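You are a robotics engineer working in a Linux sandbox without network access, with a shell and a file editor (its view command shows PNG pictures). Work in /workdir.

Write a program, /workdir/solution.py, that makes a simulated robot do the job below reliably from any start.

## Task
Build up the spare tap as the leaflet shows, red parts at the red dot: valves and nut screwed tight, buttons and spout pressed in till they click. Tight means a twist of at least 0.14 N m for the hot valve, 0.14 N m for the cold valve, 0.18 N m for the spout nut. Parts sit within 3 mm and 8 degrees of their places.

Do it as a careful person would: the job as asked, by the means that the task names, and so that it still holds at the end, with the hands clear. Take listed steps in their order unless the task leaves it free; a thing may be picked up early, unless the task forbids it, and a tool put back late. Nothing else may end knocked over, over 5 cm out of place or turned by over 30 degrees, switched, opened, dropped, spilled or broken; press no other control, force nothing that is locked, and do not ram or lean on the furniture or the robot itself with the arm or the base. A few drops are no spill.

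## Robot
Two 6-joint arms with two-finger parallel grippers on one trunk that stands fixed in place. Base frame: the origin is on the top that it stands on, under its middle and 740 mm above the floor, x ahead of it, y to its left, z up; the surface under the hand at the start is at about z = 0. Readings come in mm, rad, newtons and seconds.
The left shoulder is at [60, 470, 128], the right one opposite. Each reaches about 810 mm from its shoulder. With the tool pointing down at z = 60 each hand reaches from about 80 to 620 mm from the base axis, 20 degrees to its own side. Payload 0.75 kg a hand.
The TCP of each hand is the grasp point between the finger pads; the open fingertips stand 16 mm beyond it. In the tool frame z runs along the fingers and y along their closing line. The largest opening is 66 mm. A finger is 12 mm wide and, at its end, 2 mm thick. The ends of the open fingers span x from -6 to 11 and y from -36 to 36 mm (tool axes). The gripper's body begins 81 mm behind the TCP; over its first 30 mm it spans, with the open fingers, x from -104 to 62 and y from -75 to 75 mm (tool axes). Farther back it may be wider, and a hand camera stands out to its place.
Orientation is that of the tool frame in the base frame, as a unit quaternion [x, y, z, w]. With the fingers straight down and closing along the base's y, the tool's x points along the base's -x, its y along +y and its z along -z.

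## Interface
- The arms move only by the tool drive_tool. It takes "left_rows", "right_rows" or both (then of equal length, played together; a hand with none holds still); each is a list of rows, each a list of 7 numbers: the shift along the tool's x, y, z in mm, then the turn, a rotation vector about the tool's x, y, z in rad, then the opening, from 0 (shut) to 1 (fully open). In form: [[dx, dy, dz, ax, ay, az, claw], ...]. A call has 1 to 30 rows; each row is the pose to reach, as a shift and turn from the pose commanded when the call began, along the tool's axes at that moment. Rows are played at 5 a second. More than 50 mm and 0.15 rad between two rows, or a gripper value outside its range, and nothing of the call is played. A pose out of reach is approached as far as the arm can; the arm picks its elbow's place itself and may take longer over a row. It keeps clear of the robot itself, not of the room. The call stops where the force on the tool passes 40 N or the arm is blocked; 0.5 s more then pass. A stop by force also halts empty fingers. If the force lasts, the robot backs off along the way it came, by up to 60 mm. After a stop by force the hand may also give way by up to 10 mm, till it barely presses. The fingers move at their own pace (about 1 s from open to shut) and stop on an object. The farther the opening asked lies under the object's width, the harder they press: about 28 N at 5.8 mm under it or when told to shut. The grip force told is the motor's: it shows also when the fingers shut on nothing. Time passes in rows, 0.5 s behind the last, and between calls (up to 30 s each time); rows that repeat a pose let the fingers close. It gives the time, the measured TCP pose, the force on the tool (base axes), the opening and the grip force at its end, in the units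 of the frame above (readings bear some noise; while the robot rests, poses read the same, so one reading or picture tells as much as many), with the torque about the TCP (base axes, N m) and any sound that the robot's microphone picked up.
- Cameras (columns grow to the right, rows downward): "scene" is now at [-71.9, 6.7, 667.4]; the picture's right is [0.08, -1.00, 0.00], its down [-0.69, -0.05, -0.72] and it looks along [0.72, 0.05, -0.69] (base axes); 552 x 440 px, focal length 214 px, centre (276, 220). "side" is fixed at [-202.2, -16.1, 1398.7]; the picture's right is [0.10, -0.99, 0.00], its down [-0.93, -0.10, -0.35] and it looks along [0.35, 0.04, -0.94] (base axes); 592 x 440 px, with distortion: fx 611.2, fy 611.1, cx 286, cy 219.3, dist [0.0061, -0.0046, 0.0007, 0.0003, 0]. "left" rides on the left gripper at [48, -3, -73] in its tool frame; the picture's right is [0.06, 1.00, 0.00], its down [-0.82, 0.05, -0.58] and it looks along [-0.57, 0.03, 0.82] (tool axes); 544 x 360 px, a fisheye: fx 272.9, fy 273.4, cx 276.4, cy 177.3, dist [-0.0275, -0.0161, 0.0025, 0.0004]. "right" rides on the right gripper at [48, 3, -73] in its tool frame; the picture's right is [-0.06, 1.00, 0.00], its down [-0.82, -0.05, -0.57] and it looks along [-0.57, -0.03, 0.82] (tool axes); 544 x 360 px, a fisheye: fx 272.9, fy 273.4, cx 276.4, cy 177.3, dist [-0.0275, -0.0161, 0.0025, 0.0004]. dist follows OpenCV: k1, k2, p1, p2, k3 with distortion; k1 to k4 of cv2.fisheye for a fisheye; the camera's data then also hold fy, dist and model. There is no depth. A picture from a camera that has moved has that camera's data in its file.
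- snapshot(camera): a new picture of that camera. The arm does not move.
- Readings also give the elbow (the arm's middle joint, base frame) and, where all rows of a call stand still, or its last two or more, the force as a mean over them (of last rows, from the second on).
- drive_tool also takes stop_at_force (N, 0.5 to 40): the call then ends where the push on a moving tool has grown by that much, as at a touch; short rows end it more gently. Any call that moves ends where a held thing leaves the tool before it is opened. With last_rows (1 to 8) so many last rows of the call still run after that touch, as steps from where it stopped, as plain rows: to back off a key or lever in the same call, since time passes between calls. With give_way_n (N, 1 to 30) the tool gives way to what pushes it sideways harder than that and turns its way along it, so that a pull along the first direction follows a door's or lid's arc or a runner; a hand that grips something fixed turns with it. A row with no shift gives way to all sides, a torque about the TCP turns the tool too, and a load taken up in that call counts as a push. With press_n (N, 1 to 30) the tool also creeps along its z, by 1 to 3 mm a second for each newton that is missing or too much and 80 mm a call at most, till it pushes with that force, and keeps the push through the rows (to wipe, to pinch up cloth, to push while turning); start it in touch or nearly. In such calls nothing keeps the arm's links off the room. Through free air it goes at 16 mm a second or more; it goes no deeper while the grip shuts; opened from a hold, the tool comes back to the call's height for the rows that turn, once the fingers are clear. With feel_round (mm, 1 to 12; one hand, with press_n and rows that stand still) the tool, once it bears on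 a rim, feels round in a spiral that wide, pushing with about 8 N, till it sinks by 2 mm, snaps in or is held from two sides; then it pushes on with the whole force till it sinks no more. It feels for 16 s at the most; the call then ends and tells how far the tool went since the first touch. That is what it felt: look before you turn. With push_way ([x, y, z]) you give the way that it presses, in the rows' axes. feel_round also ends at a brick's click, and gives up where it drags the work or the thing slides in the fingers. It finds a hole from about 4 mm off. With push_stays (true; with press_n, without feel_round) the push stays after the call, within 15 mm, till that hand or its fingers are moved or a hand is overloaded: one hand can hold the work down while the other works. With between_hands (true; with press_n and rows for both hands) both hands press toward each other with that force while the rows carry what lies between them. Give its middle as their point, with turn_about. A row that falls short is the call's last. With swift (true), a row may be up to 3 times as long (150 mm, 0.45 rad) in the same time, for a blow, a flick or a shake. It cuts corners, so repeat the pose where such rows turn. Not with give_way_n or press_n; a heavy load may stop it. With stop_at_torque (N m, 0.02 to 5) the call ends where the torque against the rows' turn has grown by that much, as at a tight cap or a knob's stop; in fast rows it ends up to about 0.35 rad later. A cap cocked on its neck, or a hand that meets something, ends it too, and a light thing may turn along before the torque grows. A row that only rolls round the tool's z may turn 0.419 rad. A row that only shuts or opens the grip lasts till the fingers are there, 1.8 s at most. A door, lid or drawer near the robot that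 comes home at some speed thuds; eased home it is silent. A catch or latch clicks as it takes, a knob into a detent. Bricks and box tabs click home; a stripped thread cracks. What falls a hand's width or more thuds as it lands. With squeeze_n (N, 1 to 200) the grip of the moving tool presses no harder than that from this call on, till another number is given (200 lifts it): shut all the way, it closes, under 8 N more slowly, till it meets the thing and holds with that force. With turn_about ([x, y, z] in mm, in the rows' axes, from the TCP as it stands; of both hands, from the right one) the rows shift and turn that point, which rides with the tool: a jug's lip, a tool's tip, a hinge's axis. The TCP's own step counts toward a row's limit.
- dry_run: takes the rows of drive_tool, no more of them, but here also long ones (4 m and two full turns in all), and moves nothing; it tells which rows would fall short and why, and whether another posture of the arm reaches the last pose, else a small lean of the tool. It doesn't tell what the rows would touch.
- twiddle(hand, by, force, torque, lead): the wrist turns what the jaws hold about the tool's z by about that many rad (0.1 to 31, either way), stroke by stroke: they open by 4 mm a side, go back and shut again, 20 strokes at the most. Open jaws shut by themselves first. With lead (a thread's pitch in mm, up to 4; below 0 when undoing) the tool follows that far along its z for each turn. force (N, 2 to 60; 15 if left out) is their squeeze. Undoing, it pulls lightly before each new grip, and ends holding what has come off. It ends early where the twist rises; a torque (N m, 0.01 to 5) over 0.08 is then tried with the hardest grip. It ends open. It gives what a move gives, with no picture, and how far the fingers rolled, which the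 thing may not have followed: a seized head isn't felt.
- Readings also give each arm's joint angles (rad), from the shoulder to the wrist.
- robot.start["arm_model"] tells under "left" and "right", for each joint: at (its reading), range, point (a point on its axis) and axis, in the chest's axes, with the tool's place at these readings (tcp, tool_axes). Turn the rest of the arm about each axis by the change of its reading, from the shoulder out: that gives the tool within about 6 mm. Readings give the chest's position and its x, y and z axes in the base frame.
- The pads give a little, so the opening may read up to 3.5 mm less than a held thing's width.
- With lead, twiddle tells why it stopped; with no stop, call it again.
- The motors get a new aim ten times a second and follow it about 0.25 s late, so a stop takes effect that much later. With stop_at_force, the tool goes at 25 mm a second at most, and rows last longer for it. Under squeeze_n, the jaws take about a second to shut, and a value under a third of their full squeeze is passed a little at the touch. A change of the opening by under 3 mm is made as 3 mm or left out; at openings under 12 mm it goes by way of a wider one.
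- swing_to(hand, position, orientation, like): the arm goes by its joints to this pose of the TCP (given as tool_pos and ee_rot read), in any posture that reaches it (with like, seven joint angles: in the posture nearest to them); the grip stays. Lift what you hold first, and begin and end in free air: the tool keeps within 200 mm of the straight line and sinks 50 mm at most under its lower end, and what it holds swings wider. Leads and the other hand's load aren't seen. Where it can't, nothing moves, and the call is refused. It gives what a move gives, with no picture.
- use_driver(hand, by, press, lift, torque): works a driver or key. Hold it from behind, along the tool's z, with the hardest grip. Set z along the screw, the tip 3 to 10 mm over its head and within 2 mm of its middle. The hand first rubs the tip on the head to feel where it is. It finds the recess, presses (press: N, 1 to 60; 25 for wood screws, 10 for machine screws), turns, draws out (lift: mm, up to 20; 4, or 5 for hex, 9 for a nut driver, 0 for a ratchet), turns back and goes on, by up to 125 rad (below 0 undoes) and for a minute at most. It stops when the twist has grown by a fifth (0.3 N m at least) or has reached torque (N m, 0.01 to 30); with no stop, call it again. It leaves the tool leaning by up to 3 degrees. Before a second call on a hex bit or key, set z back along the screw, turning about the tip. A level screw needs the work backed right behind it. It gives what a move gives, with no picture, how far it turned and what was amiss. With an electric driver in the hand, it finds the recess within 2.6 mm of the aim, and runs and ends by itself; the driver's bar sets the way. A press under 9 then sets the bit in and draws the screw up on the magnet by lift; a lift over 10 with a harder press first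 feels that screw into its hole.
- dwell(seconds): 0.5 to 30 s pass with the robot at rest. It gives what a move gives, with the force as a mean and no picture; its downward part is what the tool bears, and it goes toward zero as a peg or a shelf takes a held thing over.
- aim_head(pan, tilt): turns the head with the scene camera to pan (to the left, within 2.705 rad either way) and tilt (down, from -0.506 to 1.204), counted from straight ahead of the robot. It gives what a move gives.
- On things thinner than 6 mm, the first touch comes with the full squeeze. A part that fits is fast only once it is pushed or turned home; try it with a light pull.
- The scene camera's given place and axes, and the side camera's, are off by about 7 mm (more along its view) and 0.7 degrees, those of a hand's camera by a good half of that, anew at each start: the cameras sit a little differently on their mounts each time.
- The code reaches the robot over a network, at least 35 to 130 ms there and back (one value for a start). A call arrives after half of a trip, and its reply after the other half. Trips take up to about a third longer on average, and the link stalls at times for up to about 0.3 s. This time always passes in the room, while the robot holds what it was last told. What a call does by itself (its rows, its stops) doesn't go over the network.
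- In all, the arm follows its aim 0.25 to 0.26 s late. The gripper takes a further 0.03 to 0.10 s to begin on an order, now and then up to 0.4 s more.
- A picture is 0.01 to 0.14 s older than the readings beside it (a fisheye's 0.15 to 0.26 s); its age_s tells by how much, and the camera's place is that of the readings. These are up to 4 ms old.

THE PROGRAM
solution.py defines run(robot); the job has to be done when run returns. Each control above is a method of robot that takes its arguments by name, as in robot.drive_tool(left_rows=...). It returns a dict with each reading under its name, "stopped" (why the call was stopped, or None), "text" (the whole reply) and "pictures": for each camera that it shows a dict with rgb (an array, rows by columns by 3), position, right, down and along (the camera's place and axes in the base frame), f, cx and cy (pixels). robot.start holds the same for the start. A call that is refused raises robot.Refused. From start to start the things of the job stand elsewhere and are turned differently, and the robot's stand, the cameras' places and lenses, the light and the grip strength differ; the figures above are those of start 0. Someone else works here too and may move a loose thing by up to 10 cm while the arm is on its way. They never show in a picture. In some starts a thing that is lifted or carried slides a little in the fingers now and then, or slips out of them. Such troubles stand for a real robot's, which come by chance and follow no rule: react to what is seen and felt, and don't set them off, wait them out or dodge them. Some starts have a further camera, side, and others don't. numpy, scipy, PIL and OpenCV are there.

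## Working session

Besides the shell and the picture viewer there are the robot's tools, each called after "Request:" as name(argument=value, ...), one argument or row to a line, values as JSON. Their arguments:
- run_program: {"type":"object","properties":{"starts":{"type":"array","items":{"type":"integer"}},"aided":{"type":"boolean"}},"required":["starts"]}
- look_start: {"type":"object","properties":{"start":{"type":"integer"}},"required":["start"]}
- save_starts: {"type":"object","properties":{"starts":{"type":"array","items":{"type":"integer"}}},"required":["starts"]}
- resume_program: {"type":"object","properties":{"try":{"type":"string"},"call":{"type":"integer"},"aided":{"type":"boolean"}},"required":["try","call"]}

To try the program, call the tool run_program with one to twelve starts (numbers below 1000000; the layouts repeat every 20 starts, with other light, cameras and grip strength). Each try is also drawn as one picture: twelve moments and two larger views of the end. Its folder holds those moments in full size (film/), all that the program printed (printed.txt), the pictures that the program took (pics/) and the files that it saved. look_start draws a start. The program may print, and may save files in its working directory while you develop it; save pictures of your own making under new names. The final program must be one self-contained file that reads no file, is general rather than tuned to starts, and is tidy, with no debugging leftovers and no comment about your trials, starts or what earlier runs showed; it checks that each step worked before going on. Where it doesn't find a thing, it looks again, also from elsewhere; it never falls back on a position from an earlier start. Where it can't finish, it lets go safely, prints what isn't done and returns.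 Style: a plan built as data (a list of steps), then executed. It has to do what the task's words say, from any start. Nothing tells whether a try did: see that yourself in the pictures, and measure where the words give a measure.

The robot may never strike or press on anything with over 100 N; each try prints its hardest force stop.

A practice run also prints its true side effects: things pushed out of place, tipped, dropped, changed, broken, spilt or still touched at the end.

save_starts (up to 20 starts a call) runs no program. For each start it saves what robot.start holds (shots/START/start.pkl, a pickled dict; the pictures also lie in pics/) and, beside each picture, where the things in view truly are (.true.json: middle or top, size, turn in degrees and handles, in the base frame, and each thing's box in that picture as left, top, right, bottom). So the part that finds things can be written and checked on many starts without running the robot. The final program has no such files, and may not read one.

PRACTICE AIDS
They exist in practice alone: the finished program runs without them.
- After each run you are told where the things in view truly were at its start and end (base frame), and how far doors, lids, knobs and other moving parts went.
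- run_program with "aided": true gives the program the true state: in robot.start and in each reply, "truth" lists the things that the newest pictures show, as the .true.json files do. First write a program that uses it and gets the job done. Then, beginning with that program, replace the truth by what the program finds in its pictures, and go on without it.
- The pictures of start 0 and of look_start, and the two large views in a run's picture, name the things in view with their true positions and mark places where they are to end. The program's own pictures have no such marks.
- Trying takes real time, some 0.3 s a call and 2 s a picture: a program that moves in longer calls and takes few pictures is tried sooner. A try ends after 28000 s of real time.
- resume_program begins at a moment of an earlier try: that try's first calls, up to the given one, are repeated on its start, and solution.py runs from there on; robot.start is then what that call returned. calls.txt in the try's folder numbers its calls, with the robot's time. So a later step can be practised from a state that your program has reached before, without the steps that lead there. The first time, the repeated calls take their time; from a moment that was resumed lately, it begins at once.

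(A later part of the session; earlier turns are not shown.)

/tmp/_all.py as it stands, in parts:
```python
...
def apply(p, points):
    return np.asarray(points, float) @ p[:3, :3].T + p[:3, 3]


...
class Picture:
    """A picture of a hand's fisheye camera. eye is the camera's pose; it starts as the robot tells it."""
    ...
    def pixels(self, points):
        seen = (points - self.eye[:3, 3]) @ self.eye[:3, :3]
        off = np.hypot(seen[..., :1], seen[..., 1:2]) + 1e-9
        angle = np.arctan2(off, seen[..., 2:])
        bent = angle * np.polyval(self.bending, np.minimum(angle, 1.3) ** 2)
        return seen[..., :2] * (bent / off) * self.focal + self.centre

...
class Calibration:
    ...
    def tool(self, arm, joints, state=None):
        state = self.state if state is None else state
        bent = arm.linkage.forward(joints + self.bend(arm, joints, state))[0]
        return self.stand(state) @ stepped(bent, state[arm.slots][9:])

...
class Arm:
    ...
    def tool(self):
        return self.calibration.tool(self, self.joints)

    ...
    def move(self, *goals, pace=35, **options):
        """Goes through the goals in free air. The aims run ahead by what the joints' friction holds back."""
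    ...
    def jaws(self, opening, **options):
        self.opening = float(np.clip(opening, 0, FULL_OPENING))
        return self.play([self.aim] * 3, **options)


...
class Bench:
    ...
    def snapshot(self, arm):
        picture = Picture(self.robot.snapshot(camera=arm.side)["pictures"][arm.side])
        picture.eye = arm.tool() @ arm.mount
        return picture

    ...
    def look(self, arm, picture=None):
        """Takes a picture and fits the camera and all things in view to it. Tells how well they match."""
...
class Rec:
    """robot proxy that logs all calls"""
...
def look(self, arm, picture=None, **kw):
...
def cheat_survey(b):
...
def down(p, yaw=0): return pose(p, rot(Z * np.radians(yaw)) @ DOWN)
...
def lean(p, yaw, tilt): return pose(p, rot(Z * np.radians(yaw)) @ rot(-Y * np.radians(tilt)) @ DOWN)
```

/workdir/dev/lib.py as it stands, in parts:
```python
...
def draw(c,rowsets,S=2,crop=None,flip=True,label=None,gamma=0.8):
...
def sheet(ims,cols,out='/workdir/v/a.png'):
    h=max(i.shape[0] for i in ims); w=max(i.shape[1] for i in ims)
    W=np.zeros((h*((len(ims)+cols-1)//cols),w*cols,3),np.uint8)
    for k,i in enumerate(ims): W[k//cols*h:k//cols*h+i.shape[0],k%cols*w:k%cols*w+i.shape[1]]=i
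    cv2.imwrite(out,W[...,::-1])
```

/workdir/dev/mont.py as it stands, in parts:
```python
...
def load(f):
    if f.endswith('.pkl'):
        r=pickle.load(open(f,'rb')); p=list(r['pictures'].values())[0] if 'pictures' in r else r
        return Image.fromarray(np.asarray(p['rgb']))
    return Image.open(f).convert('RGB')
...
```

```bash
cd /workdir; cat src/d_arm.py src/e_bench.py
```

```text
# ---------------------------------------------------------------------------
# The arms
# ---------------------------------------------------------------------------

DOWN = np.diag([-1.0, 1.0, -1.0])
FULL_OPENING = 66.0
JOINTS = [0, 1, 3, 4, 5, 6]
FRICTION_LAG = np.array([0.0025, 0.011, 0.006, 0.003, 0.003, 0.003])  # rad that a sliding joint trails its aim
STIFFNESS = np.array([100, 250, 220, 40, 40, 20])  # N m / rad


class Setback(Exception):
    """A step didn't go as it should."""


def spread(shift, turn):
    """A covariance of small motions, from their usual shift (mm) and turn (degrees)."""
    return np.diag(np.r_[np.broadcast_to(shift, 3), np.radians(np.broadcast_to(turn, 3))] ** 2)


class Linkage:
    """An arm's kinematics in the base frame."""

    def __init__(self, model, chest):
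        self.rest = np.array(model["at"])[JOINTS]
        self.limits = np.array(model["range"])[JOINTS]
        self.axes = unit(np.array(model["axis"])[JOINTS])
        self.points = np.array(model["point"])[JOINTS] + chest
        tool_axes = Rotation.from_matrix(np.array(model["tool_axes"]).T).as_matrix()
        self.tool = pose(np.array(model["tcp"]) + chest, tool_axes)

    def forward(self, joints):
        """The tool's pose, and its step for each joint's turn."""
        link, axes, points = np.eye(4), [], []
        for axis, point, angle in zip(self.axes, self.points, joints - self.rest):
            axes.append(link[:3, :3] @ axis)
            points.append(apply(link, point))
            link = link @ nudge(np.r_[0, 0, 0, axis * angle], point)
        tool = link @ self.tool
        return tool, np.hstack([np.cross(axes, tool[:3, 3] - np.array(points)), axes]).T

    def solve(self, goal, joints):
        """The joint angles near the given ones that put the tool at a pose; None if there are none."""
        for _ in range(30):
            tool, rates = self.forward(joints)
            miss = step_to(tool, goal)
            if abs(miss[:3]).max() < 0.01 and abs(miss[3:]).max() < 1e-4:
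                return joints
            change = np.linalg.lstsq(rates, miss, rcond=None)[0]
            joints = joints + change / max(1, abs(change).max() / 0.3)
        return None

    def allows(self, joints, margin=0.05):
        return joints is not None and ((joints > self.limits[:, 0] + margin) & (joints < self.limits[:, 1] - margin)).all()


class Calibration:
    """A Kalman filter for where the hands truly are in the board's frame.

    Its state is a correction to the base's pose and, for each arm, the offsets of its joints,
    the sag of three of them, and a remainder that holds only near the present posture.
    """

    REMAINDER = spread([1.0, 1.0, 0.6], 0.12)

    def __init__(self, base, doubt):
        self.base = base
        self.state = np.zeros(36)
        self.doubt = np.zeros((36, 36))
        self.doubt[:6, :6] = doubt
        for first in (6, 21):
            self.doubt[first:first + 9, first:first + 9] = np.diag(np.radians([1.3] * 6 + [0.4] * 3) ** 2)
            self.doubt[first + 9:first + 15, first + 9:first + 15] = self.REMAINDER

    def stand(self, state=None):
        """The base's pose in the board's frame."""
        return nudge((self.state if state is None else state)[:6], np.zeros(3)) @ self.base

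    def bend(self, arm, joints, state):
        own = state[arm.slots]
        load = arm.linkage.forward(joints)[1][2] / 400
        return own[:6] + np.r_[0, own[6] * load[1], own[7] * load[2], 0, own[8] * load[4], 0]

    def tool(self, arm, joints, state=None):
        state = self.state if state is None else state
        bent = arm.linkage.forward(joints + self.bend(arm, joints, state))[0]
        return self.stand(state) @ stepped(bent, state[arm.slots][9:])

    def joints_for(self, arm, goal, joints):
        goal = stepped(inverse(self.stand()) @ goal, -self.state[arm.slots][9:])
        bent = arm.linkage.solve(goal, joints + self.bend(arm, joints, self.state))
        return None if bent is None else bent - self.bend(arm, bent, self.state)

    def camera_rates(self, arm):
        """The camera's step for a change in each part of the state."""
        eye = self.tool(arm, arm.joints) @ arm.mount
        rates = np.zeros((6, len(self.state)))
        for slot in [*range(6), *arm.slots]:
            state = self.state + 1e-4 * (np.arange(len(self.state)) == slot)
            rates[:, slot] = step_to(eye, self.tool(arm, arm.joints, state) @ arm.mount) / 1e-4
        return rates

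    def travel(self, arm, distance):
        keep, slots = np.exp(-distance / 200), arm.slots[9:]
        self.state[slots] *= keep
        self.doubt[slots] *= keep
        self.doubt[:, slots] *= keep
        self.doubt[np.ix_(slots, slots)] += (1 - keep ** 2) * self.REMAINDER + spread(0.1, 0.04)

    def unsettle(self, shift, turn):
        """Allows for the board's having slid by about this much."""
        self.doubt[:6, :6] += spread([shift, shift, 0], [0, 0, turn])

    def learn(self, rates, step, remaining):
        """Takes in a picture, which moved the camera by step and left it with the covariance remaining."""
        before = rates @ self.doubt @ rates.T
        gain = self.doubt @ rates.T @ np.linalg.inv(before)
        self.state = self.state + gain @ step
        self.doubt = self.doubt - gain @ (before - remaining) @ gain.T


class Arm:
    """An arm's readings and moves. Its poses are the true ones, in the board's frame."""

    def __init__(self, robot, side, calibration):
        self.robot, self.side, self.calibration = robot, side, calibration
        self.slots = np.arange(15) + (6 if side == "left" else 21)
        self.linkage = Linkage(robot.start["arm_model"][side], np.array(robot.start["chest position"]))
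        self.joints = None
        self.read(robot.start)
        self.aim = self.joints
        self.droop = np.zeros(6)
        self.opening = self.width
        self.mount = self.find_mount(Picture(robot.start["pictures"][side]))

    def find_mount(self, picture):
        """The camera's pose on the hand, from where it sees the open fingers."""
        told = picture.eye = inverse(self.linkage.forward(self.joints)[0]) @ picture.eye
        doubt, rows = spread(4.5, 0.3), finger_edges(self.width)
        tips = rows[rows[:, 0, 2] > -25]
        picture.eye = stepped(told, -search(picture, tips, told[:3, 3], spread(4.5, 0.01)))
        plain = 0.5 * picture.smooth @ COLOUR_AXES.T / np.float32(np.percentile(picture.smooth, 70))
        for widths in ((4, 2.5), (2.5, 1.5), (1, 0.8)):
            edges = Edges(picture, rows[picture.inside(picture.pixels(rows[:, 0]))], 10, plain)
            step, _ = settle(edges, -edges.rates(picture.eye[:3, 3]), np.linalg.inv(doubt), step_to(picture.eye, told), widths)
            picture.eye = stepped(picture.eye, step)
        return picture.eye

    def read(self, reply):
        told = pose(reply[f"{self.side}_tool_pos"], Rotation.from_quat(reply[f"{self.side}_ee_rot"]).as_matrix())
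        rough = np.array(reply[f"{self.side}_joint angles"])[JOINTS]
        joints = self.linkage.solve(told, rough)
        joints = rough if joints is None else joints
        if self.joints is not None:
            self.calibration.travel(self, abs(joints - self.joints) @ [400, 300, 300, 150, 150, 60])
        self.joints = joints
        self.width = reply[f"{self.side}_grip_width"]
        self.force = np.array(reply[f"{self.side}_ft_force"])
        self.torque = np.array(reply[f"{self.side}_ft_torque"])
        return reply

    def tool(self):
        return self.calibration.tool(self, self.joints)

    def path(self, goals, pace=35, joints=None):
        """Joint angles along straight lines through the goals, pace mm apart; None if the arm can't follow."""
        joints = self.joints if joints is None else joints
        start, found = self.calibration.tool(self, joints), []
        for goal in goals:
            step = step_to(start, goal)
            count = int(np.ceil(max(np.linalg.norm(step[:3]) / pace, np.linalg.norm(step[3:]) / 0.135, 1)))
            for share in np.arange(1, count + 1) / count:
                joints = self.calibration.joints_for(self, stepped(start, share * step), joints)
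                if not self.linkage.allows(joints, 0.01):
                    return None
                found.append(joints)
            start = goal
        return found

    def play(self, aims, **options):
        """Sends the joints' aims as rows."""
        back = inverse(self.linkage.forward(self.aim)[0])
        moves = [back @ self.linkage.forward(aim)[0] for aim in aims]
        rows = [[*move[:3, 3].tolist(), *rotvec(move).tolist(), self.opening / FULL_OPENING] for move in moves]
        reply = self.read(self.robot.drive_tool(**{f"{self.side}_rows": rows}, **options))
        self.aim = self.joints if reply["stopped"] else aims[-1]
        if "press_n" in options and not reply["stopped"]:
            self.aim = self.joints - self.strain(self.force)
        return reply

    def strain(self, force):
        """How far the joints give under a force on the tool, in the base's axes."""
        return force @ self.linkage.forward(self.joints)[1][:3] / 1000 / STIFFNESS

    def lag(self):
        return self.aim - self.droop - self.joints

    def move(self, *goals, pace=35, **options):
        """Goes through the goals in free air. The aims run ahead by what the joints' friction holds back."""
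        path = self.path(goals, pace)
        if path is None:
            raise Setback(f"the {self.side} arm can't reach that far")
        aims, last = [], self.joints
        lead = np.clip(self.lag(), -FRICTION_LAG, FRICTION_LAG)
        for joints in path:
            sliding = np.clip((joints - last) / FRICTION_LAG, -1, 1)
            lead = lead + abs(sliding) * (np.sign(sliding) * FRICTION_LAG - lead)
            aims.append(joints + lead + self.droop)
            last = joints
        aims.append(aims[-1])
        for first in range(0, len(aims), 30):
            reply = self.play(aims[first:first + 30], **options)
            if reply["stopped"]:
                return reply
        self.droop = self.droop + 0.25 * abs(sliding) * np.clip(last - self.joints, -FRICTION_LAG, FRICTION_LAG)
        self.aim = self.aim - self.lag() + np.clip(self.lag(), -3 * FRICTION_LAG, 3 * FRICTION_LAG)
        return reply

    def miss(self, goal, point):
        """The step that a point of the tool's frame still has to make for the tool to be at the goal."""
        return step_to(self.tool() @ pose(point), goal @ pose(point))

    def rates(self, point):
        """The step that a point of the tool's frame makes for each joint's turn."""
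        tool, rates = self.linkage.forward(self.joints)
        rates[:3] += np.cross(rates[3:].T, tool[:3, :3] @ point).T
        return block_diag(*[self.calibration.stand()[:3, :3]] * 2) @ rates

    def peck(self, step, point, rise=14):
        """Lifts the tool and sets it down again with its aim moved by a step. The joints trail alike each time."""
        ways = np.linalg.inv(self.rates(point))
        base = self.aim + ways @ step
        return self.play([base + ways[:, 2] * rise * share for share in (0.6, 1, 1, 0.65, 0.35, 0.15, 0, 0)])

    def creep(self, goal, point, leeway=0.0):
        """A short move. The shoulder sticks and jumps most, so it rests where the other joints can do it;
        so does the elbow where the height is right to within the leeway."""
        rates, miss = self.rates(point), self.miss(goal, point)
        change = np.linalg.solve(rates, miss)
        if np.linalg.norm(miss[:3]) < 10 and np.linalg.norm(miss[3:]) < 0.025:
            level = abs(miss[2]) < leeway
            rates[:, 1:3 if level else 2] = 0
            weighted = rates.T * np.array([1, 1, 0 if level else 1, 25, 25, 25]) ** 2
            change = np.linalg.solve(weighted @ rates + np.diag([1, 1, 1, 40, 1, 10]) * 25, weighted @ miss)
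        way = np.sign(change) * (abs(change) * np.linalg.norm(rates * np.repeat([1, 40], 3)[:, None], axis=0) > 0.25)
        lead = way * np.maximum(FRICTION_LAG - way * self.lag(), -0.3 * np.minimum(abs(change), FRICTION_LAG))
        count = int(np.ceil(np.linalg.norm(miss[:3]) / 3 + 1e-6))
        return self.play([self.aim + lead + abs(way) * change * min(row / count, 1) for row in range(1, count + 2)])

    def trim(self, goal, point, within, leeway=1.5, tries=10):
        """Creeps on till the point is as near to its goal as asked, sideways and in height."""
        for _ in range(tries):
            miss = self.miss(goal, point)
            if np.hypot(*miss[:2]) < within and abs(miss[2]) < leeway and np.linalg.norm(miss[3:]) < 0.025:
                return True
            self.creep(goal, point, leeway)
        return False

    def jaws(self, opening, **options):
        self.opening = float(np.clip(opening, 0, FULL_OPENING))
        return self.play([self.aim] * 3, **options)


# ---------------------------------------------------------------------------
# The bench: where the things are, kept up to date from the hands' pictures
# ---------------------------------------------------------------------------

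STANDING = spread([0.25, 0.25, 0.05], [0.05, 0.05, 0.1])
IN_HAND = spread([0.5, 0.2, 0.3], [0.7, 1.2, 0.5])


class Thing:
    """A thing's place is in the board's frame or, while an arm holds it, in that tool's frame."""

    def __init__(self, kind, place, doubt, colour=None):
        self.kind, self.colour, self.solids = kind, colour, SHAPES[kind]
        self.place, self.doubt = place, doubt
        self.holder = None
        self.match = self.samples = 0

    def where(self):
        return self.place if self.holder is None else self.holder.tool() @ self.place

    def put(self, place):
        self.place = place if self.holder is None else inverse(self.holder.tool()) @ place


class Bench:
    def __init__(self, robot):
        self.robot = robot
        self.calibration = Calibration(np.eye(4), spread([1, 1, 2], [0.2, 0.2, 0.2]))
        self.arms = {side: Arm(robot, side, self.calibration) for side in ("left", "right")}
        self.board = Thing("board", np.eye(4), spread(0.01, 0.001))
        self.body = Thing("body", pose([10, 0, 0]), spread([0.5, 0.5, 0.05], [0.05, 0.05, 0.3]))
        self.things = [self.board, self.body]

    def snapshot(self, arm):
        picture = Picture(self.robot.snapshot(camera=arm.side)["pictures"][arm.side])
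        picture.eye = arm.tool() @ arm.mount
        return picture

    def scenery(self, arm, picture, but=None):
        tool = picture.eye @ inverse(arm.mount)
        return [(finger_shape(arm.width), tool)] + [
            (thing.solids, tool @ thing.place if thing.holder is arm else thing.where())
            for thing in self.things if thing is not but]

    def outlines(self, arm, picture, things):
        scenery = self.scenery(arm, picture)
        found = {}
        for thing in things:
            own = 1 + self.things.index(thing)
            rows = visible_edges(picture, *scenery[own], scenery[:own] + scenery[own + 1:])
            if len(rows) >= 6:
                found[thing] = rows
        return found

    def look(self, arm, picture=None):
        """Takes a picture and fits the camera and all things in view to it. Tells how well they match."""
        picture = picture or self.snapshot(arm)
        expected = picture.eye = arm.tool() @ arm.mount
        camera_rates = self.calibration.camera_rates(arm)
        camera_doubt = camera_rates @ self.calibration.doubt @ camera_rates.T
        things = list(self.things)
        for thing in things:
            thing.doubt = thing.doubt + (IN_HAND if thing.holder else STANDING if thing is not self.board else 0)
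            thing.match = thing.samples = 0

        firm = [thing for thing in things if not thing.holder and np.trace(thing.doubt[:3, :3]) < 5]
        rows = np.concatenate([np.zeros((0, 3, 3)), *self.outlines(arm, picture, firm).values()])
        if len(rows) >= 30:
            eye = expected[:3, 3]
            picture.eye = inverse(nudge(search(picture, rows, eye, camera_doubt), eye)) @ expected

        def place_of(thing):
            return picture.eye @ inverse(arm.mount) @ thing.place if thing.holder is arm else thing.where()

        def shift(thing, step):
            moved = stepped(place_of(thing), step)
            if thing.holder is arm:
                thing.place = arm.mount @ inverse(picture.eye) @ moved
            else:
                thing.put(moved)
            gone[thing] = gone[thing] + step

        gone = {thing: np.zeros(6) for thing in things}
        for thing, rows in self.outlines(arm, picture, [t for t in things if t not in firm]).items():
            shift(thing, search(picture, rows, place_of(thing)[:3, 3], thing.doubt))
        for widths in ((3, 2, 1.3), (1.3, 0.9)):
            outlines = self.outlines(arm, picture, things)
            if not outlines:
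                return 0
            edges = Edges(picture, np.concatenate(list(outlines.values())), 7)
            owner = np.repeat(np.arange(len(outlines)), [len(rows) for rows in outlines.values()])
            standing = np.array([thing.holder is not arm for thing in outlines])[owner]
            rates = np.hstack([-edges.rates(picture.eye[:3, 3]) * standing[:, None], np.zeros((len(owner), 6 * len(outlines)))])
            for i, thing in enumerate(outlines):
                own = pixel_rates(picture, edges.points[owner == i], place_of(thing)[:3, 3])
                rates[owner == i, 6 * i + 6:6 * i + 12] = (own * edges.across[owner == i, :, None]).sum(1)
            prior = block_diag(*[np.linalg.inv(doubt) for doubt in [camera_doubt] + [t.doubt for t in outlines]])
            back = np.concatenate([step_to(picture.eye, expected)] + [-gone[thing] for thing in outlines])
            step, known = settle(edges, rates, prior, back, widths)
            for i, thing in enumerate(outlines):
                shift(thing, step[6 * i + 6:6 * i + 12])
            picture.eye = stepped(picture.eye, step[:6])

        match, remaining = edges.match(rates @ step), np.linalg.inv(known)
        for i, thing in enumerate(outlines):
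            thing.doubt = remaining[6 * i + 6:6 * i + 12, 6 * i + 6:6 * i + 12]
            thing.match, thing.samples = match[owner == i].mean(), (owner == i).sum()
        self.calibration.learn(camera_rates, step_to(expected, picture.eye), remaining[:6, :6])
        return match[standing].mean() if standing.any() else 0
```

```bash
cd /workdir; cat dev/devfoot.py; cat dev/build.sh dev/p.sh; cat dev/x18.py
```

```text
# ======================= development only =======================
import pickle, os, time, copy
np.set_printoptions(precision=2, suppress=True, linewidth=200)
class Rec:
    """robot proxy that logs all calls"""
    def __init__(s, robot, start=None):
        s._r = robot; s.start = start or robot.start; s.Refused = robot.Refused; s.calls = 0; s.log = []; s.truth = robot.start.get('truth'); s.t = 0; s.shot=None
    def __getattr__(s, name):
        f = getattr(s._r, name)
        def call(**kw):
            r = f(**kw); s.calls += 1
            s.log.append((name, kw, {k: v for k, v in r.items() if k not in ('pictures',)}))
            if 'truth' in r: s.truth = r['truth']
            if 't' in r: s.t = r['t']
            if name == 'snapshot': s.shot = r['pictures'][kw['camera']]
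            extra = [l for l in r.get('text', '').split('\n') if name != 'snapshot' and l and not l.startswith(('t:', 'left', 'right', 'chest', 'head pan', 'stops so far'))]
            if extra or r.get('stopped'): print(f'   [{s.calls} {name}] ' + ' | '.join(extra), [k for k in r if not k.startswith(('left','right','chest','head','t','stop','pictures'))] or '')
            return r
        return call
def state_of(b):
    return dict(things=[(t.kind, t.colour, t.place.copy(), t.doubt.copy(), t.holder and t.holder.side, float(t.match), int(t.samples)) for t in b.things],
                arms={k: dict(joints=a.joints.copy(), width=a.width, mount=a.mount.copy(), tool=a.tool(), aim=a.aim.copy(), droop=a.droop.copy(), opening=a.opening) for k, a in b.arms.items()},
                cal=(b.calibration.base.copy(), b.calibration.state.copy(), b.calibration.doubt.copy()))
_look = Bench.look
NL = [0]; VERB = [1]
def look(self, arm, picture=None, **kw):
    picture = picture or self.snapshot(arm)
    before = state_of(self); e0 = arm.tool(); t0 = time.process_time()
    m = _look(self, arm, picture, **kw)
    d = step_to(e0, arm.tool())
    shot = dict(self.robot.shot); ok, shot['rgb'] = cv2.imencode('.png', picture.rgb)
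    pickle.dump(dict(shot=shot, side=arm.side, before=before, after=state_of(self), eye=picture.eye, match=m, truth=self.robot.truth, call=self.robot.calls), open(f'L{NL[0]:03d}.pkl', 'wb'))
    held = [f'| {t.kind} in hand {t.place[:3,3]} tilt {np.degrees(t.place[:2,2])} m{t.match:.2f}/{t.samples}' for t in self.things if t.holder is arm]
    if VERB[0]: print(f'  look {NL[0]} {arm.side} call {self.robot.calls} match {m:.2f} corr {d[:3]} {np.degrees(d[3:])} tcp {arm.tool()[:3,3]} cpu {time.process_time()-t0:.1f}', *held)
    NL[0] += 1
    return m
Bench.look = look
KINDS = {'valve jumper': 'jumper', 'fibre washer': 'washer', 'valve shroud': 'shroud', 'cross head': 'head', 'spout seal': 'seal', 'hot valve': 'valve', 'index button': 'button', 'cold valve': 'valve', 'spout nut': 'nut'}
def cheat_survey(b):
    body = [t for t in b.robot.truth if t['name'] == 'mixer body'][0]
    b.calibration.base = pose([37 - body['centre'][0], -body['centre'][1], -24])
    D = spread([0.5, 0.5, 0.05], [0.05, 0.05, 1]); b.P = {}
    for s, side, col in ((1, 'left', 'red'), (-1, 'right', 'blue')):
        for k, x, y, z in [('jumper', -90, 160, 0), ('washer', -90, 100, 10), ('shroud', 55, 165, 0), ('head', 25, 260, 0), ('valve', -15, 175, 1), ('button', -60, 245, 0)]:
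            b.P[k, side] = Thing(k, pose([x, s * y, z], rot(Z * np.radians(-20 * s)) if k == 'head' else None), D, col if k in ('valve', 'button') else None)
    b.P['seal'] = Thing('seal', pose([-90, 35, 10]), D); b.P['nut'] = Thing('nut', pose([-90, -35, 0]), D)
    b.P['spout'] = Thing('spout', pose([112, -240, 1], rot([-0.05,0,0])@rot(-Z * np.pi / 2)), spread([1, 1, 1], [2, 2, 4]))
    b.things += list(b.P.values())
def down(p, yaw=0): return pose(p, rot(Z * np.radians(yaw)) @ DOWN)
def show(a, tag='', goal=None):
    T = a.tool(); d = step_to(goal, T) if goal is not None else np.r_[T[:3, 3], rotvec(T[:3, :3] @ DOWN.T)]
    print(f'{tag} t{a.robot.t} {d[:3]} {np.degrees(d[3:])} F{a.force} T{a.torque} w{a.width} lag{1000*(a.aim-a.joints)}')
def checkpoint(b, name):
    st = state_of(b); st['calls'] = b.robot.calls; st['start'] = b.robot.start; st['NL'] = NL[0]
    st['P'] = {k: b.things.index(t) for k, t in getattr(b, 'P', {}).items() if t in b.things}
    pickle.dump(st, open(f'ck_{name}.pkl', 'wb')); print('checkpoint', name, 'after call', b.robot.calls)
def set_state(b, st):
    b.things = []
    for kind, colour, place, doubt, holder, m, n in st['things']:
        t = Thing(kind, place.copy(), doubt.copy(), colour); t.holder = holder and b.arms[holder]; t.match, t.samples = m, n; b.things.append(t)
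    b.board, b.body = b.things[:2]
    for k, a in b.arms.items():
        for f in ('joints', 'width', 'mount', 'aim', 'opening', 'droop'): setattr(a, f, copy.deepcopy(st['arms'][k].get(f, np.zeros(6))))
    b.calibration.base, b.calibration.state, b.calibration.doubt = (x.copy() for x in st['cal'])
def restore(robot, path):
    st = pickle.load(open(path, 'rb'))
    b = Bench(Rec(robot, st['start'])); set_state(b, st); b.robot.calls = st['calls']; NL[0] = st['NL']
    b.P = {k: b.things[i] for k, i in st['P'].items()}
    return b
def run(robot):
    try: experiment(robot)
    finally:
        if RECS: pickle.dump(RECS[-1].log, open('log.pkl', 'wb'))
RECS = []
_ri = Rec.__init__
def _ri2(s, *a): _ri(s, *a); RECS.append(s)
Rec.__init__ = _ri2

def up(T, dz): return pose([0, 0, dz]) @ T
def truth(b, name):
    print('   truth', [(t['centre'], t['yaw'], t['tilt'], t['foot_top_z']) for t in b.robot.truth if name in t['name']])
def near(a, goal, point, tol=0.5, leeway=1.5):
    c = a.robot.calls; ok = a.trim(goal, point, tol, leeway)
    print(f'   trim {a.robot.calls - c} {ok} miss {a.miss(goal, point)[:3]} {np.degrees(a.miss(goal, point)[3:])} F{a.force}')
def xpick(b, a, part, tip, opening, dx=2.4, yaw=0, squeeze=200, clear=45, lift=30, hi=135, tol=1.0):
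    def goal(dz=0):
        return pose(part.place[:3, 3] + Z * (tip + 15.8 + dz), rot(Z * np.radians(yaw)) @ DOWN) @ pose([-dx, 0, 0])
    a.opening = opening; P = np.array([dx, 0, 15.8])
    T = a.tool(); hi = max(T[2, 3], hi)
    a.move(up(T, hi - T[2, 3]), up(goal(), hi - goal()[2, 3]), goal(clear)); b.look(a)
    a.move(goal(12), pace=20); b.look(a)
    a.move(goal(), pace=6); near(a, goal(), P, tol); b.look(a); show(a, 'at grip', goal())
    a.jaws(0, squeeze_n=squeeze); show(a, 'shut', goal()); print('   grip force', b.robot.log[-1][2][a.side + '_gripper_force'])
    part.place = inverse(a.tool()) @ part.place; part.holder = a; part.place[1, 3] = 0; part.doubt = spread([0.7, 0.3, 0.5], [1, 2, 1])
    b.look(a)
    a.move(up(a.tool(), lift), pace=10); b.look(a); show(a, 'lifted')
def carry_goal(a, part, at, dz, yaw=0, upright=True):
    T = down([0, 0, 0], yaw)
    if upright: T = pose(axes=turn_onto((T @ part.place)[:3, 2], Z)) @ T
    return pose(at() + Z * dz - (T @ part.place)[:3, 3]) @ T
def xcarry(b, a, part, at, dzs, yaw=0, upright=True, hi=135, tol=0.6):
    T = a.tool(); g = carry_goal(a, part, at, dzs[0], yaw, upright); hi = max(T[2, 3], g[2, 3], hi)
    a.move(up(T, hi - T[2, 3]), up(g, hi - g[2, 3]), g); b.look(a)
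    for dz in dzs[1:]:
        g = carry_goal(a, part, at, dz, yaw, upright)
        if abs(a.miss(g, Z)[2]) > 6: a.move(g, pace=8)
        near(a, g, part.place[:3, 3], tol); b.look(a); rel(part, at)
def rel(part, at, tag=''):
    W = part.where(); print(f'   {tag} {part.kind} rel {W[:3,3]-at()} tilt {np.degrees(W[:2,2])} m{part.match:.2f}/{part.samples}')
def letgo(b, a, part, opening, lift=25, sd=(1.5, 3), wide=60):
    part.place = part.where(); part.holder = None; part.doubt = spread(sd[0], sd[1])
    a.jaws(opening); b.look(a); a.move(up(a.tool(), lift), pace=15); a.jaws(wide); part.doubt = spread(sd[0], sd[1]); b.look(a)
def port(b, s, z): return lambda: apply(b.body.place, [0, 75 * s, z])
def lower(b, a, part, at, dzs, yaw=0):
    for dz in dzs:
        a.creep(carry_goal(a, part, at, dz, yaw), part.place[:3, 3]); show(a, f'lower {dz}'); b.look(a); rel(part, at)
def roll(a, angle, sink=0, rate=0.3, rest=1, **kw):
    n = int(np.ceil(abs(angle)/rate))
    rows = [[0,0,sink*k/n,0,0,angle*k/n,a.opening/66] for k in range(1,n+1)]
    rows += rows[-1:]*rest
    r = a.read(a.robot.drive_tool(**{a.side+'_rows': rows}, **kw))
    a.aim = a.joints if r['stopped'] else a.linkage.solve(a.linkage.forward(a.aim)[0] @ pose([0,0,sink], rot(Z*angle)), a.joints)
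    return r
def yaw_of(a): return np.degrees(heading(-a.tool()[:3,0]))
def tr(b, name, k=0):
    v = [t for t in b.robot.truth if name in t['name']]
    return ' '.join(f"{t['centre']} {t['yaw']} {t['tilt']}" for t in v)
def xscrew(b, a, part, at, tip, opening, pitch, lo, hi, tight, strokes=14, name='hot'):
    """part is held at first"""
    part.place = part.where(); part.holder = None
    def rep(tag): print(tag, f'tcp {a.tool()[:3,3]} yaw {yaw_of(a):.0f} lag {1000*a.lag()[5]:.1f} F {a.force} Tz {a.torque[2]} w {a.width}', tr(b, name))
    def look():
        part.doubt = spread([0.3,0.3,1.0],[0.5,0.5,25]); b.look(a); rel(part, at)
    yaw = yaw_of(a)
    for k in range(strokes):
        if k:
            a.jaws(opening); roll(a, -np.radians(hi-yaw), rate=0.41); look(); yaw = hi
            g = pose(np.r_[part.place[:2,3], part.place[2,3]+tip+15.8], turn_onto(a.tool()[:3,2], -Z) @ a.tool()[:3,:3])
            near(a, g, 15.8*Z, 0.8, 1.0); a.jaws(0); rep('shut')
        ang = np.radians(yaw-lo); q = a.joints[5]
        r = roll(a, ang, ang/6.283*pitch, rate=0.25, stop_at_torque=0.12); yaw += np.degrees(a.joints[5]-q); rep('fwd')
        if r['stopped'] or a.torque[2] > 0.13:
            for i in range(12):
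                roll(a, 0.06); yaw -= np.degrees(0.06); rep('  tight')
                if a.torque[2] > tight: break
            if a.torque[2] > 0.15: break
    look()
def swing(a, T=None):
    T = a.linkage.forward(a.joints)[0] if T is None else T
    r = a.read(a.robot.swing_to(hand=a.side, position=T[:3,3].tolist(), orientation=Rotation.from_matrix(T[:3,:3]).as_quat().tolist()))
    a.aim = a.linkage.solve(T, a.joints); a.droop = a.droop * 0; return r
def xland(b, a, part, at, yaw, depth=4, tries=6, name=None):
    """part hovers above at()"""
    z = None
    for k in range(tries):
        P = part.place[:3, 3]; m = a.miss(carry_goal(a, part, at, -depth, yaw), P)
        if k: m[2] = 0 if m[2] > -depth - 1 else m[2] + depth; m[:2] *= 0.7; m[3:] *= 0.3
        a.peck(m, P); b.look(a); rel(part, at, f'peck F{a.force}')
        if name: print('   ', tr(b, name))
        if part.where()[2, 3] - at()[2] < -depth / 2: return True
def xdown(b, a, part, at, yaw, dz, name=None):
    P = part.place[:3, 3]; m = a.miss(carry_goal(a, part, at, dz, yaw), P); m[3:] = 0
    d = np.linalg.solve(a.rates(P), m); n = int(np.ceil(abs(m[2]) / 3))
    a.play([a.aim + d * min(i / n, 1) for i in range(1, n + 2)]); b.look(a); rel(part, at, f'down {dz} F{a.force}')
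    if name: print('   ', tr(b, name))
def lean(p, yaw, tilt): return pose(p, rot(Z * np.radians(yaw)) @ rot(-Y * np.radians(tilt)) @ DOWN)
#!/bin/bash
# usage: dev/build.sh dev/exp.py  -> solution.py with the development footer
cd /workdir
cat src/[a-y]_*.py dev/devfoot.py $1 > solution.py
python3 -m py_compile solution.py
#!/bin/bash
# print the output of the newest (or given) run, compactly
d=$(ls -d /workdir/runs/${1:-}* | tail -1); echo $d
sed 's/  */ /g; s/\[ /[/g; s/ \]/]/g' $d/printed.txt | cut -c1-${W:-330}
def experiment(robot):
    b = restore(robot, '/workdir/runs/035_start0/ck_sp3.pkl'); VERB[0] = 0
    a = b.arms['right']; s = b.things[-1]; at = port(b, 0, 34.8)
    s.holder = None; s.place = pose(at(), rot(-Z * np.pi / 2)); s.doubt = spread([0.3, 0.3, 1], [1, 1, 2])
    def watch(tag):
        b.look(a); rel(s, at, f'{tag} F{a.force} T{a.torque} yaw {np.degrees(heading(-s.where()[:3,0])):.1f} ' + tr(b, 'neck'))
    def G(h, t, H, back): return pose(at(), rot(Z * np.radians(h))) @ pose([-back, 0, 0]) @ lean([0, 0, H], 0, t) @ pose([-2, 0, -4])
    a.jaws(40); a.move(G(90, 20, 100, 45)); watch('back')
    a.move(G(60, 30, 105, 50), G(30, 40, 105, 50), G(0, 40, 105, 50)); watch('side')
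    a.move(G(0, 40, 105, 0), pace=10); near(a, G(0, 40, 105, 0), 4 * Z, 1.0); watch('at')
    a.jaws(0, squeeze_n=200); s.place = inverse(a.tool()) @ s.place; s.holder = a
    for h in (15, 45, 90):
        a.move(*[G(x, 40, 105, 0) for x in np.arange(h - 45 if h > 45 else 15, h + 1, 15)]); watch(f'swivel {h}')
    s.place = s.where(); s.holder = None
    a.jaws(40); a.move(G(90, 40, 105, 50)); s.doubt = spread([0.3, 0.3, 1], [1, 1, 4]); watch('free')
    a.move(lean([-60, -150, 170], 80, 30)); watch('far')
    checkpoint(b, 'sp4')
```

View /workdir/start0/pics/000_scene.png

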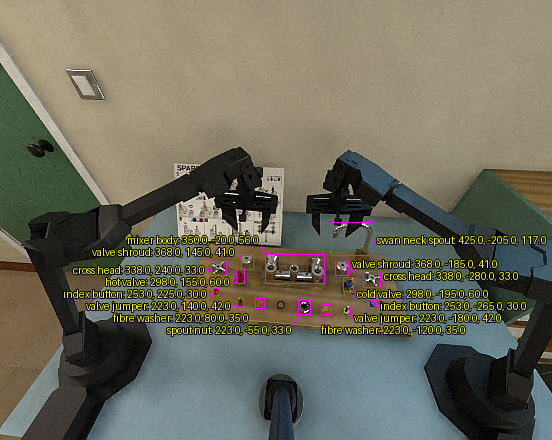

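View /workdir/start0/pics/000_side.png

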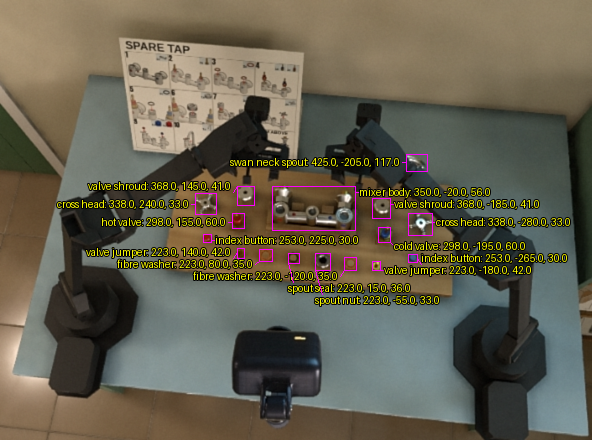

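```bash
cd /workdir; cat dev/lib.py dev/vl.py; python3 - <<'E'
import pickle
s=pickle.load(open('shots/0/start.pkl','rb'))
print(s.keys()); print(s['arm_model']['left']); print(s['pictures']['scene'].keys())
import json
for t in json.load(open('shots/0/pics/000_scene.true.json')) if False else []: print(t)
E
ls shots/0/pics; ls runs/036_start0 | head -30
```

```text
import glob,pickle,sys,os,time
_src=''.join(open(f).read() for f in sorted(glob.glob('/workdir/src/[a-y]_*.py')))+open('/workdir/dev/devfoot.py').read()
open('/tmp/_all.py','w').write(_src)
exec(compile(_src,'/tmp/_all.py','exec'))
Bench.look=_look
class Fake:
    Refused=Exception
    def __init__(s,n=0): s.start=pickle.load(open(f'/workdir/shots/{n}/start.pkl','rb'))
_B=[]
def loadlook(f,when='after'):
    r=pickle.load(open(f,'rb')); shot=dict(r['shot']); shot['rgb']=cv2.imdecode(shot['rgb'],1); c=Picture(shot)
    if not _B: _B.append(Bench(Fake()))
    b=copy.copy(_B[0]); b.calibration=copy.copy(b.calibration); b.arms={k:copy.copy(a) for k,a in b.arms.items()}
    for a in b.arms.values(): a.calibration=b.calibration
    set_state(b,r[when]); a=b.arms[r['side']]; c.eye=r['eye'] if when=='after' else a.tool()@a.mount; c.name=f.split('/')[-1][:-4]+' '+r['side']; c.rec=r
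    return b,a,c
def loadsnap(f):
    r=pickle.load(open(f,'rb')); h=list(r['pictures'])[0]; c=Picture(r['pictures'][h]); c.truth=r.get('truth'); c.state=r.get('state'); c.hand=h; c.name=f.split('/')[-1][:-4]
    c.told=c.eye.copy()
    return c
def toolpose(st,h): return pose(st[h+'_tool_pos'],Rotation.from_quat(st[h+'_ee_rot']).as_matrix())
def draw(c,rowsets,S=2,crop=None,flip=True,label=None,gamma=0.8):
    rgb=(255*(c.rgb/255.)**gamma).astype(np.uint8)
    im=cv2.resize(rgb,None,fx=S,fy=S,interpolation=cv2.INTER_CUBIC)
    cols=[(0,255,0),(255,0,255),(0,255,255),(255,255,0)]
    for k,rows in enumerate(rowsets):
        P=rows[:,0] if rows.ndim==3 else rows
        for u in (c.pixels(P)+0.5)*S-0.5:
            if abs(u).max()<5000: cv2.circle(im,tuple(np.round(u*8).astype(int)),7 if S>2 else 4,cols[k%4],-1,cv2.LINE_AA,3)
    if crop: im=im[int(crop[1]*S):int(crop[3]*S),int(crop[0]*S):int(crop[2]*S)]
    im=np.ascontiguousarray(im[::-1,::-1] if flip else im)
    cv2.putText(im,label or getattr(c,'name',''),(3,14),0,0.45,(255,255,0),1,cv2.LINE_AA)
    return im
def overlay(b,a,c,**kw):
    o=b.outlines(a,c,b.things); e=[np.zeros((0,3,3))]
    return draw(c,[np.concatenate(e+[r for t,r in o.items() if not t.holder]),np.concatenate(e+[r for t,r in o.items() if t.holder])],**kw)
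def sheet(ims,cols,out='/workdir/v/a.png'):
    h=max(i.shape[0] for i in ims); w=max(i.shape[1] for i in ims)
    W=np.zeros((h*((len(ims)+cols-1)//cols),w*cols,3),np.uint8)
    for k,i in enumerate(ims): W[k//cols*h:k//cols*h+i.shape[0],k%cols*w:k%cols*w+i.shape[1]]=i
    cv2.imwrite(out,W[...,::-1])
"""view looks: vl.py run idx... [-c cols] [-s scale] [--crop x0 y0 x1 y1] [-n no overlay]"""
import argparse
from lib import *
p=argparse.ArgumentParser(); p.add_argument('run'); p.add_argument('idx',nargs='*'); p.add_argument('-c',type=int,default=3); p.add_argument('-s',type=float,default=1.0)
p.add_argument('--crop',nargs=4,type=int); p.add_argument('-n',action='store_true'); p.add_argument('-b',action='store_true'); p.add_argument('-z',action='store_true'); A=p.parse_args()
d=glob.glob(f'/workdir/runs/{int(A.run):03d}_*')[0]; idx=[]
for s in A.idx: idx+=list(range(int(s.split('-')[0]),int(s.split('-')[-1])+1))
if A.z: A.crop=A.crop or (180,20,370,210); A.s=A.s if A.s!=1 else 2
ims=[]
for i in idx:
    b,a,c=loadlook(f'{d}/L{i:03d}.pkl','before' if A.b else 'after')
    ims.append(draw(c,[],S=A.s,crop=A.crop) if A.n else overlay(b,a,c,S=A.s,crop=A.crop))
sheet(ims,A.c)
dict_keys(['stopped', 'text', 't', 'left_tool_pos', 'left_ee_rot', 'left_ft_force', 'left_ft_torque', 'left_grip_width', 'left_gripper_force', 'left_joint angles', 'left_elbow', 'right_tool_pos', 'right_ee_rot', 'right_ft_force', 'right_ft_torque', 'right_grip_width', 'right_gripper_force', 'right_joint angles', 'right_elbow', 'chest position', 'chest axes', 'head pan, tilt', 'pictures', 'arm_model'])
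{'at': [0.91263, 0.3351, 0.0, 1.03132, 0.00017, 1.79228, 0.90705], 'range': [[-3.05433, 3.05433], [-1.81514, 1.22173], [0.0, 0.0], [0.03491, 3.10669], [-3.05433, 3.05433], [-1.8326, 2.19911], [-3.05433, 3.05433]], 'point': [[60.0, 470.0, -48.0], [60.0, 470.0, 0.0], [60.0, 470.0, 0.0], [154.7, 347.4, 263.8], [274.5, 192.5, 304.3], [334.4, 115.0, 324.6], [333.3, 116.4, 219.9]], 'axis': [[0.0, 0.0, -1.0], [0.7912, 0.6116, 0.0], [0.0, 0.0, 0.0], [0.7912, 0.6116, 0.0], [-0.5989, 0.7747, -0.2029], [0.7912, 0.6116, -0.0002], [0.0106, -0.0135, 0.9999]], 'slides': [False, False, False, False, False, False, False], 'tcp': [332.4, 117.7, 124.9], 'tool_axes': [[-0.9999, 0.0047, 0.0099], [0.0049, 0.9999, 0.0134], [-0.0098, 0.0135, -0.9999]]}
dict_keys(['position', 'right', 'down', 'along', 'f', 'cx', 'cy', 'age_s', 'rgb'])
000_left.json
000_left.png
000_left.true.json
000_right.json
000_right.png
000_right.true.json
000_scene.json
000_scene.png
000_scene.true.json
000_side.json
000_side.png
000_side.true.json
L167.pkl
L168.pkl
L169.pkl
L170.pkl
L171.pkl
L172.pkl
L173.pkl
L174.pkl
calls.txt
ck_sp4.pkl
film
film.png
log.pkl
pics
printed.txt
solution.py
```

```bash
cd /workdir; cat > dev/x19.py <<'E'
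def experiment(robot):
    b = Bench(Rec(robot)); cheat_survey(b); VERB[0] = 0
    L, R = b.arms['left'], b.arms['right']
    L.move(down([-60, 120, 200], -45)); b.look(L)
    L.move(down([-80, 100, 150], -45)); b.look(L)
    R.move(down([-60, -150, 220], 45)); b.look(R)
    R.move(down([-80, -130, 150], 30)); b.look(R)
    R.move(lean([-100, -170, 230], 70, 20), lean([-100, -110, 250], 90, 55))
    for y in (-90, -45, 0, 45, 90):
        L.move(down([-100, 90, 160], y))
        p = b.snapshot(R); shot = dict(b.robot.shot)
        pickle.dump(dict(shot=shot, eye=p.eye, tool=L.tool(), w=L.width), open(f'H{y+90:03d}.pkl', 'wb'))
    L.jaws(20); p = b.snapshot(R); pickle.dump(dict(shot=dict(b.robot.shot), eye=p.eye, tool=L.tool(), w=L.width), open(f'H200.pkl', 'wb'))
E
dev/build.sh dev/x19.py
```

```text
(no output)
```

Request:
run_program(
  starts=[0],
  aided=true,
)

```text
start 0: the program ran to its end; ended at 25 s after 21 calls; force stops 0; side effects: none; picture: runs/037_start0/film.png
truly, at the start (base frame, mm): valve jumper middle [223.0, 140.0, 42.0], turned -90.0 degrees; fibre washer middle [223.0, 80.0, 35.0], turned -90.0 degrees; valve shroud middle [368.0, 145.0, 41.0], turned -90.0 degrees; cross head middle [338.0, 240.0, 33.0], turned -110.0 degrees; valve jumper middle [223.0, -180.0, 42.0], turned -90.0 degrees; fibre washer middle [223.0, -120.0, 35.0], turned -90.0 degrees; valve shroud middle [368.0, -185.0, 41.0], turned -90.0 degrees; cross head middle [338.0, -280.0, 33.0], turned -70.0 degrees; spout seal middle [223.0, 15.0, 36.0], turned -90.0 degrees; hot valve middle [298.0, 155.0, 60.0], turned -90.0 degrees; index button middle [253.0, 225.0, 30.0], turned -90.0 degrees; cold valve middle [298.0, -195.0, 60.0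], turned -90.0 degrees; index button middle [253.0, -265.0, 30.0], turned -90.0 degrees; spout nut middle [223.0, -55.0, 33.0], turned -90.0 degrees; swan neck spout middle [425.0, -205.0, 117.0], turned 180.0 degrees; mixer body middle [350.0, -20.0, 56.0], turned -90.0 degrees
truly, at the end (base frame, mm): valve jumper middle [223.0, 140.0, 42.0], turned -90.0 degrees; fibre washer middle [223.0, 80.0, 35.0], turned -90.0 degrees; valve shroud middle [368.0, 145.0, 41.0], turned -90.0 degrees; cross head middle [338.0, 240.0, 33.0], turned -110.0 degrees; valve jumper middle [223.0, -180.0, 42.0], turned -90.0 degrees; fibre washer middle [223.0, -120.0, 35.0], turned -90.0 degrees; valve shroud middle [368.0, -185.0, 41.0], turned -90.0 degrees; cross head middle [338.0, -280.0, 33.0], turned -70.0 degrees; spout seal middle [223.0, 15.0, 36.0], turned -90.0 degrees; hot valve middle [298.0, 155.0, 60.0], turned -90.0 degrees; index button middle [253.0, 225.0, 30.0], turned -90.0 degrees; cold valve middle [298.0, -195.0, 60.0], turned -90.0 degrees; index button middle [253.0, -265.0, 30.0], turned -90.0 degrees; spout nut middle [223.0, -55.0, 33.0], turned -90.0 degrees; swan neck spout middle [425.0, -205.0, 117.0], turned 180.0 degrees; mixer body middle [350.0, -20.0, 56.0], turned -90.0 degrees
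```

```bash
cd /workdir/dev; cat > hand0.py <<'E'
from lib import *
def wire(x0,x1,y0,y1,z0,z1):
    c=np.array([(x,y,z) for x in (x0,x1) for y in (y0,y1) for z in (z0,z1)],float); o=[]
    for i in range(8):
        for j in range(i):
            if (c[i]!=c[j]).sum()==1: o.append(np.linspace(c[i],c[j],int(np.linalg.norm(c[i]-c[j])/4)+2))
    return np.vstack(o)
B=eval(sys.argv[1]) if len(sys.argv)>1 else [(-104,62,-75,75,-111,-81)]
ims=[]
for f in sorted(glob.glob('/workdir/runs/037_start0/H*.pkl')):
    r=pickle.load(open(f,'rb')); c=Picture(r['shot']); c.eye=r['eye']; c.name=f[-8:-4]
    ims.append(draw(c,[apply(r['tool'],wire(*x)) for x in B],S=1.5,gamma=0.5,crop=(90,0,470,360)))
sheet(ims,3)
E
python3 hand0.py
```

```text
(no output)
```

View /workdir/v/a.png

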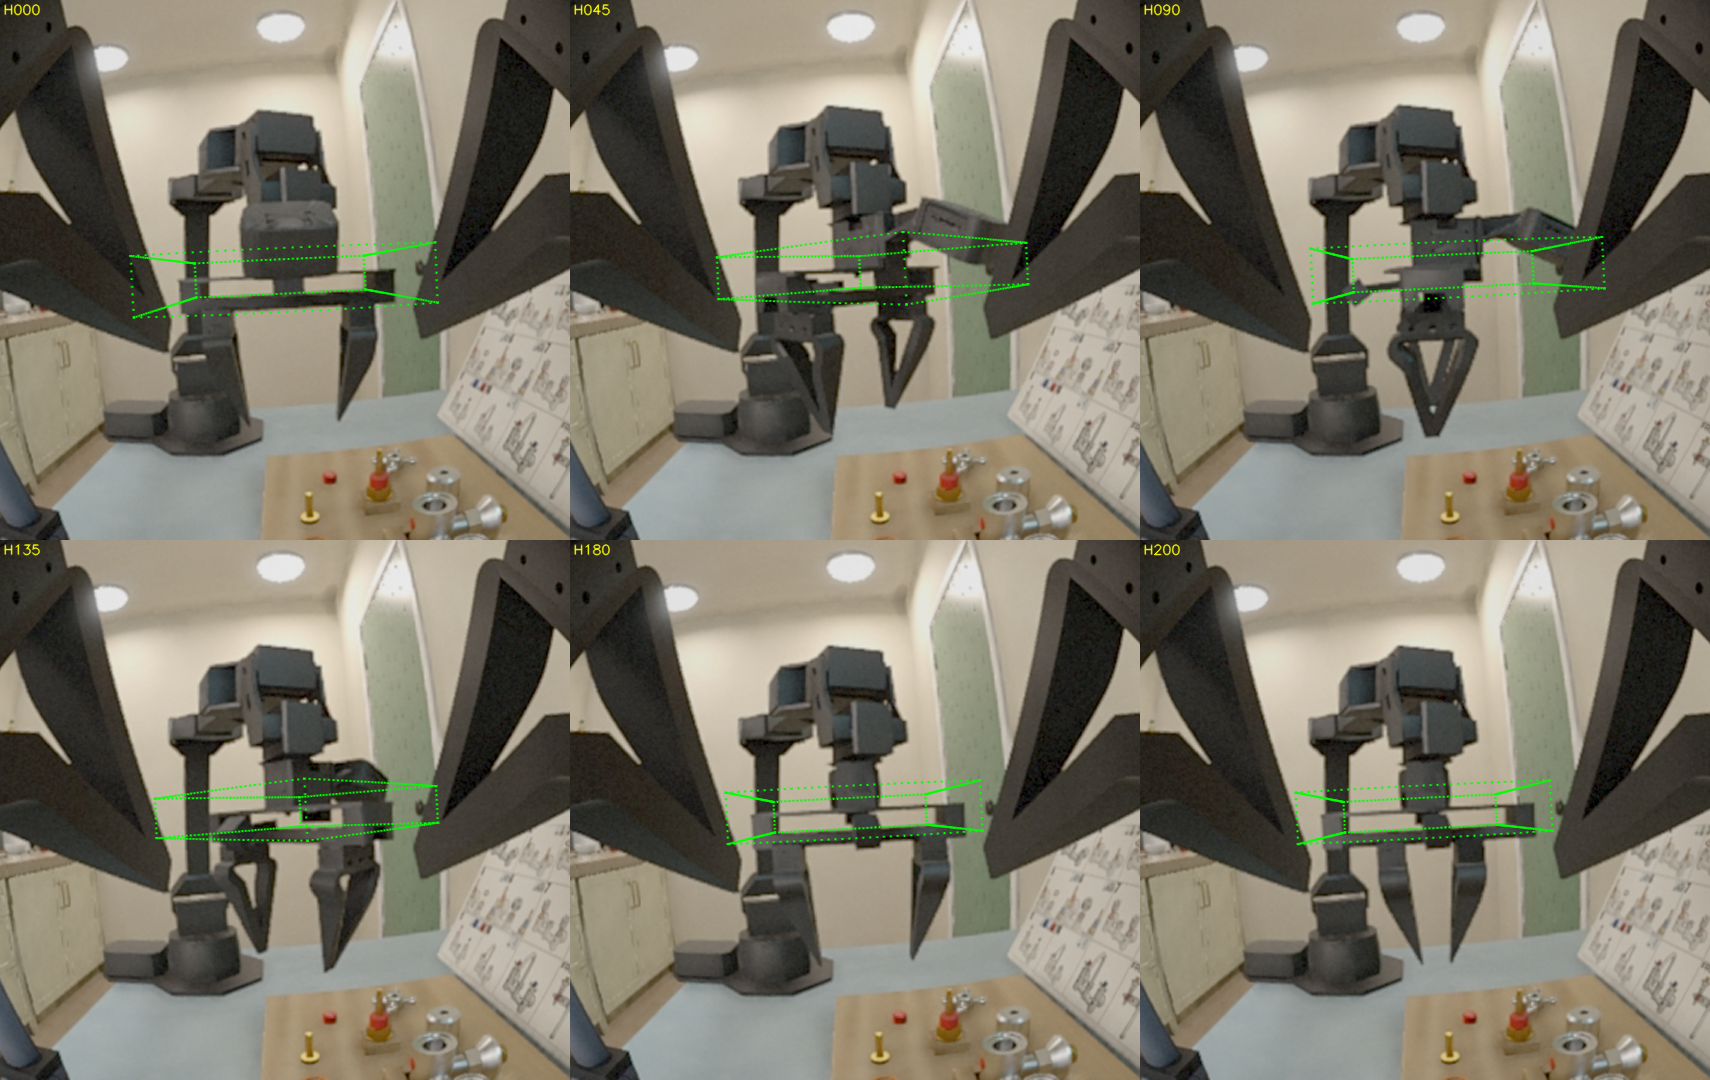

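```bash
cd /workdir/dev; cat > hand1.py <<'E'
from lib import *
ims=[]
for n,ax,off in (('090',0,0),('000',1,-75),('180',1,0)):
    r=pickle.load(open(f'/workdir/runs/037_start0/H{n}.pkl','rb')); c=Picture(r['shot']); c.eye=r['eye']
    S=2.6; us=np.arange(-120,90,1/S); zs=np.arange(-260,25,1/S); U,Zz=np.meshgrid(us,zs); P=np.zeros(U.shape+(3,)); P[...,ax]=U; P[...,1-ax]=off; P[...,2]=Zz
    px=c.pixels(apply(r['tool'],P)).astype(np.float32)
    im=cv2.remap((255*(c.rgb/255.)**0.5).astype(np.uint8),px[...,0],px[...,1],cv2.INTER_CUBIC)
    for u in range(-120,90,20):
        im[:,int((u+120)*S)]=(0,200,0); cv2.putText(im,str(u),(int((u+120)*S)+2,12),0,0.4,(255,255,0),1)
    for z in range(-260,25,20):
        im[int((z+260)*S)]=(0,200,0); cv2.putText(im,str(z),(2,int((z+260)*S)-2),0,0.4,(255,255,0),1)
    ims.append(im)
sheet(ims,3)
E
python3 hand1.py
```

```text
(no output)
```

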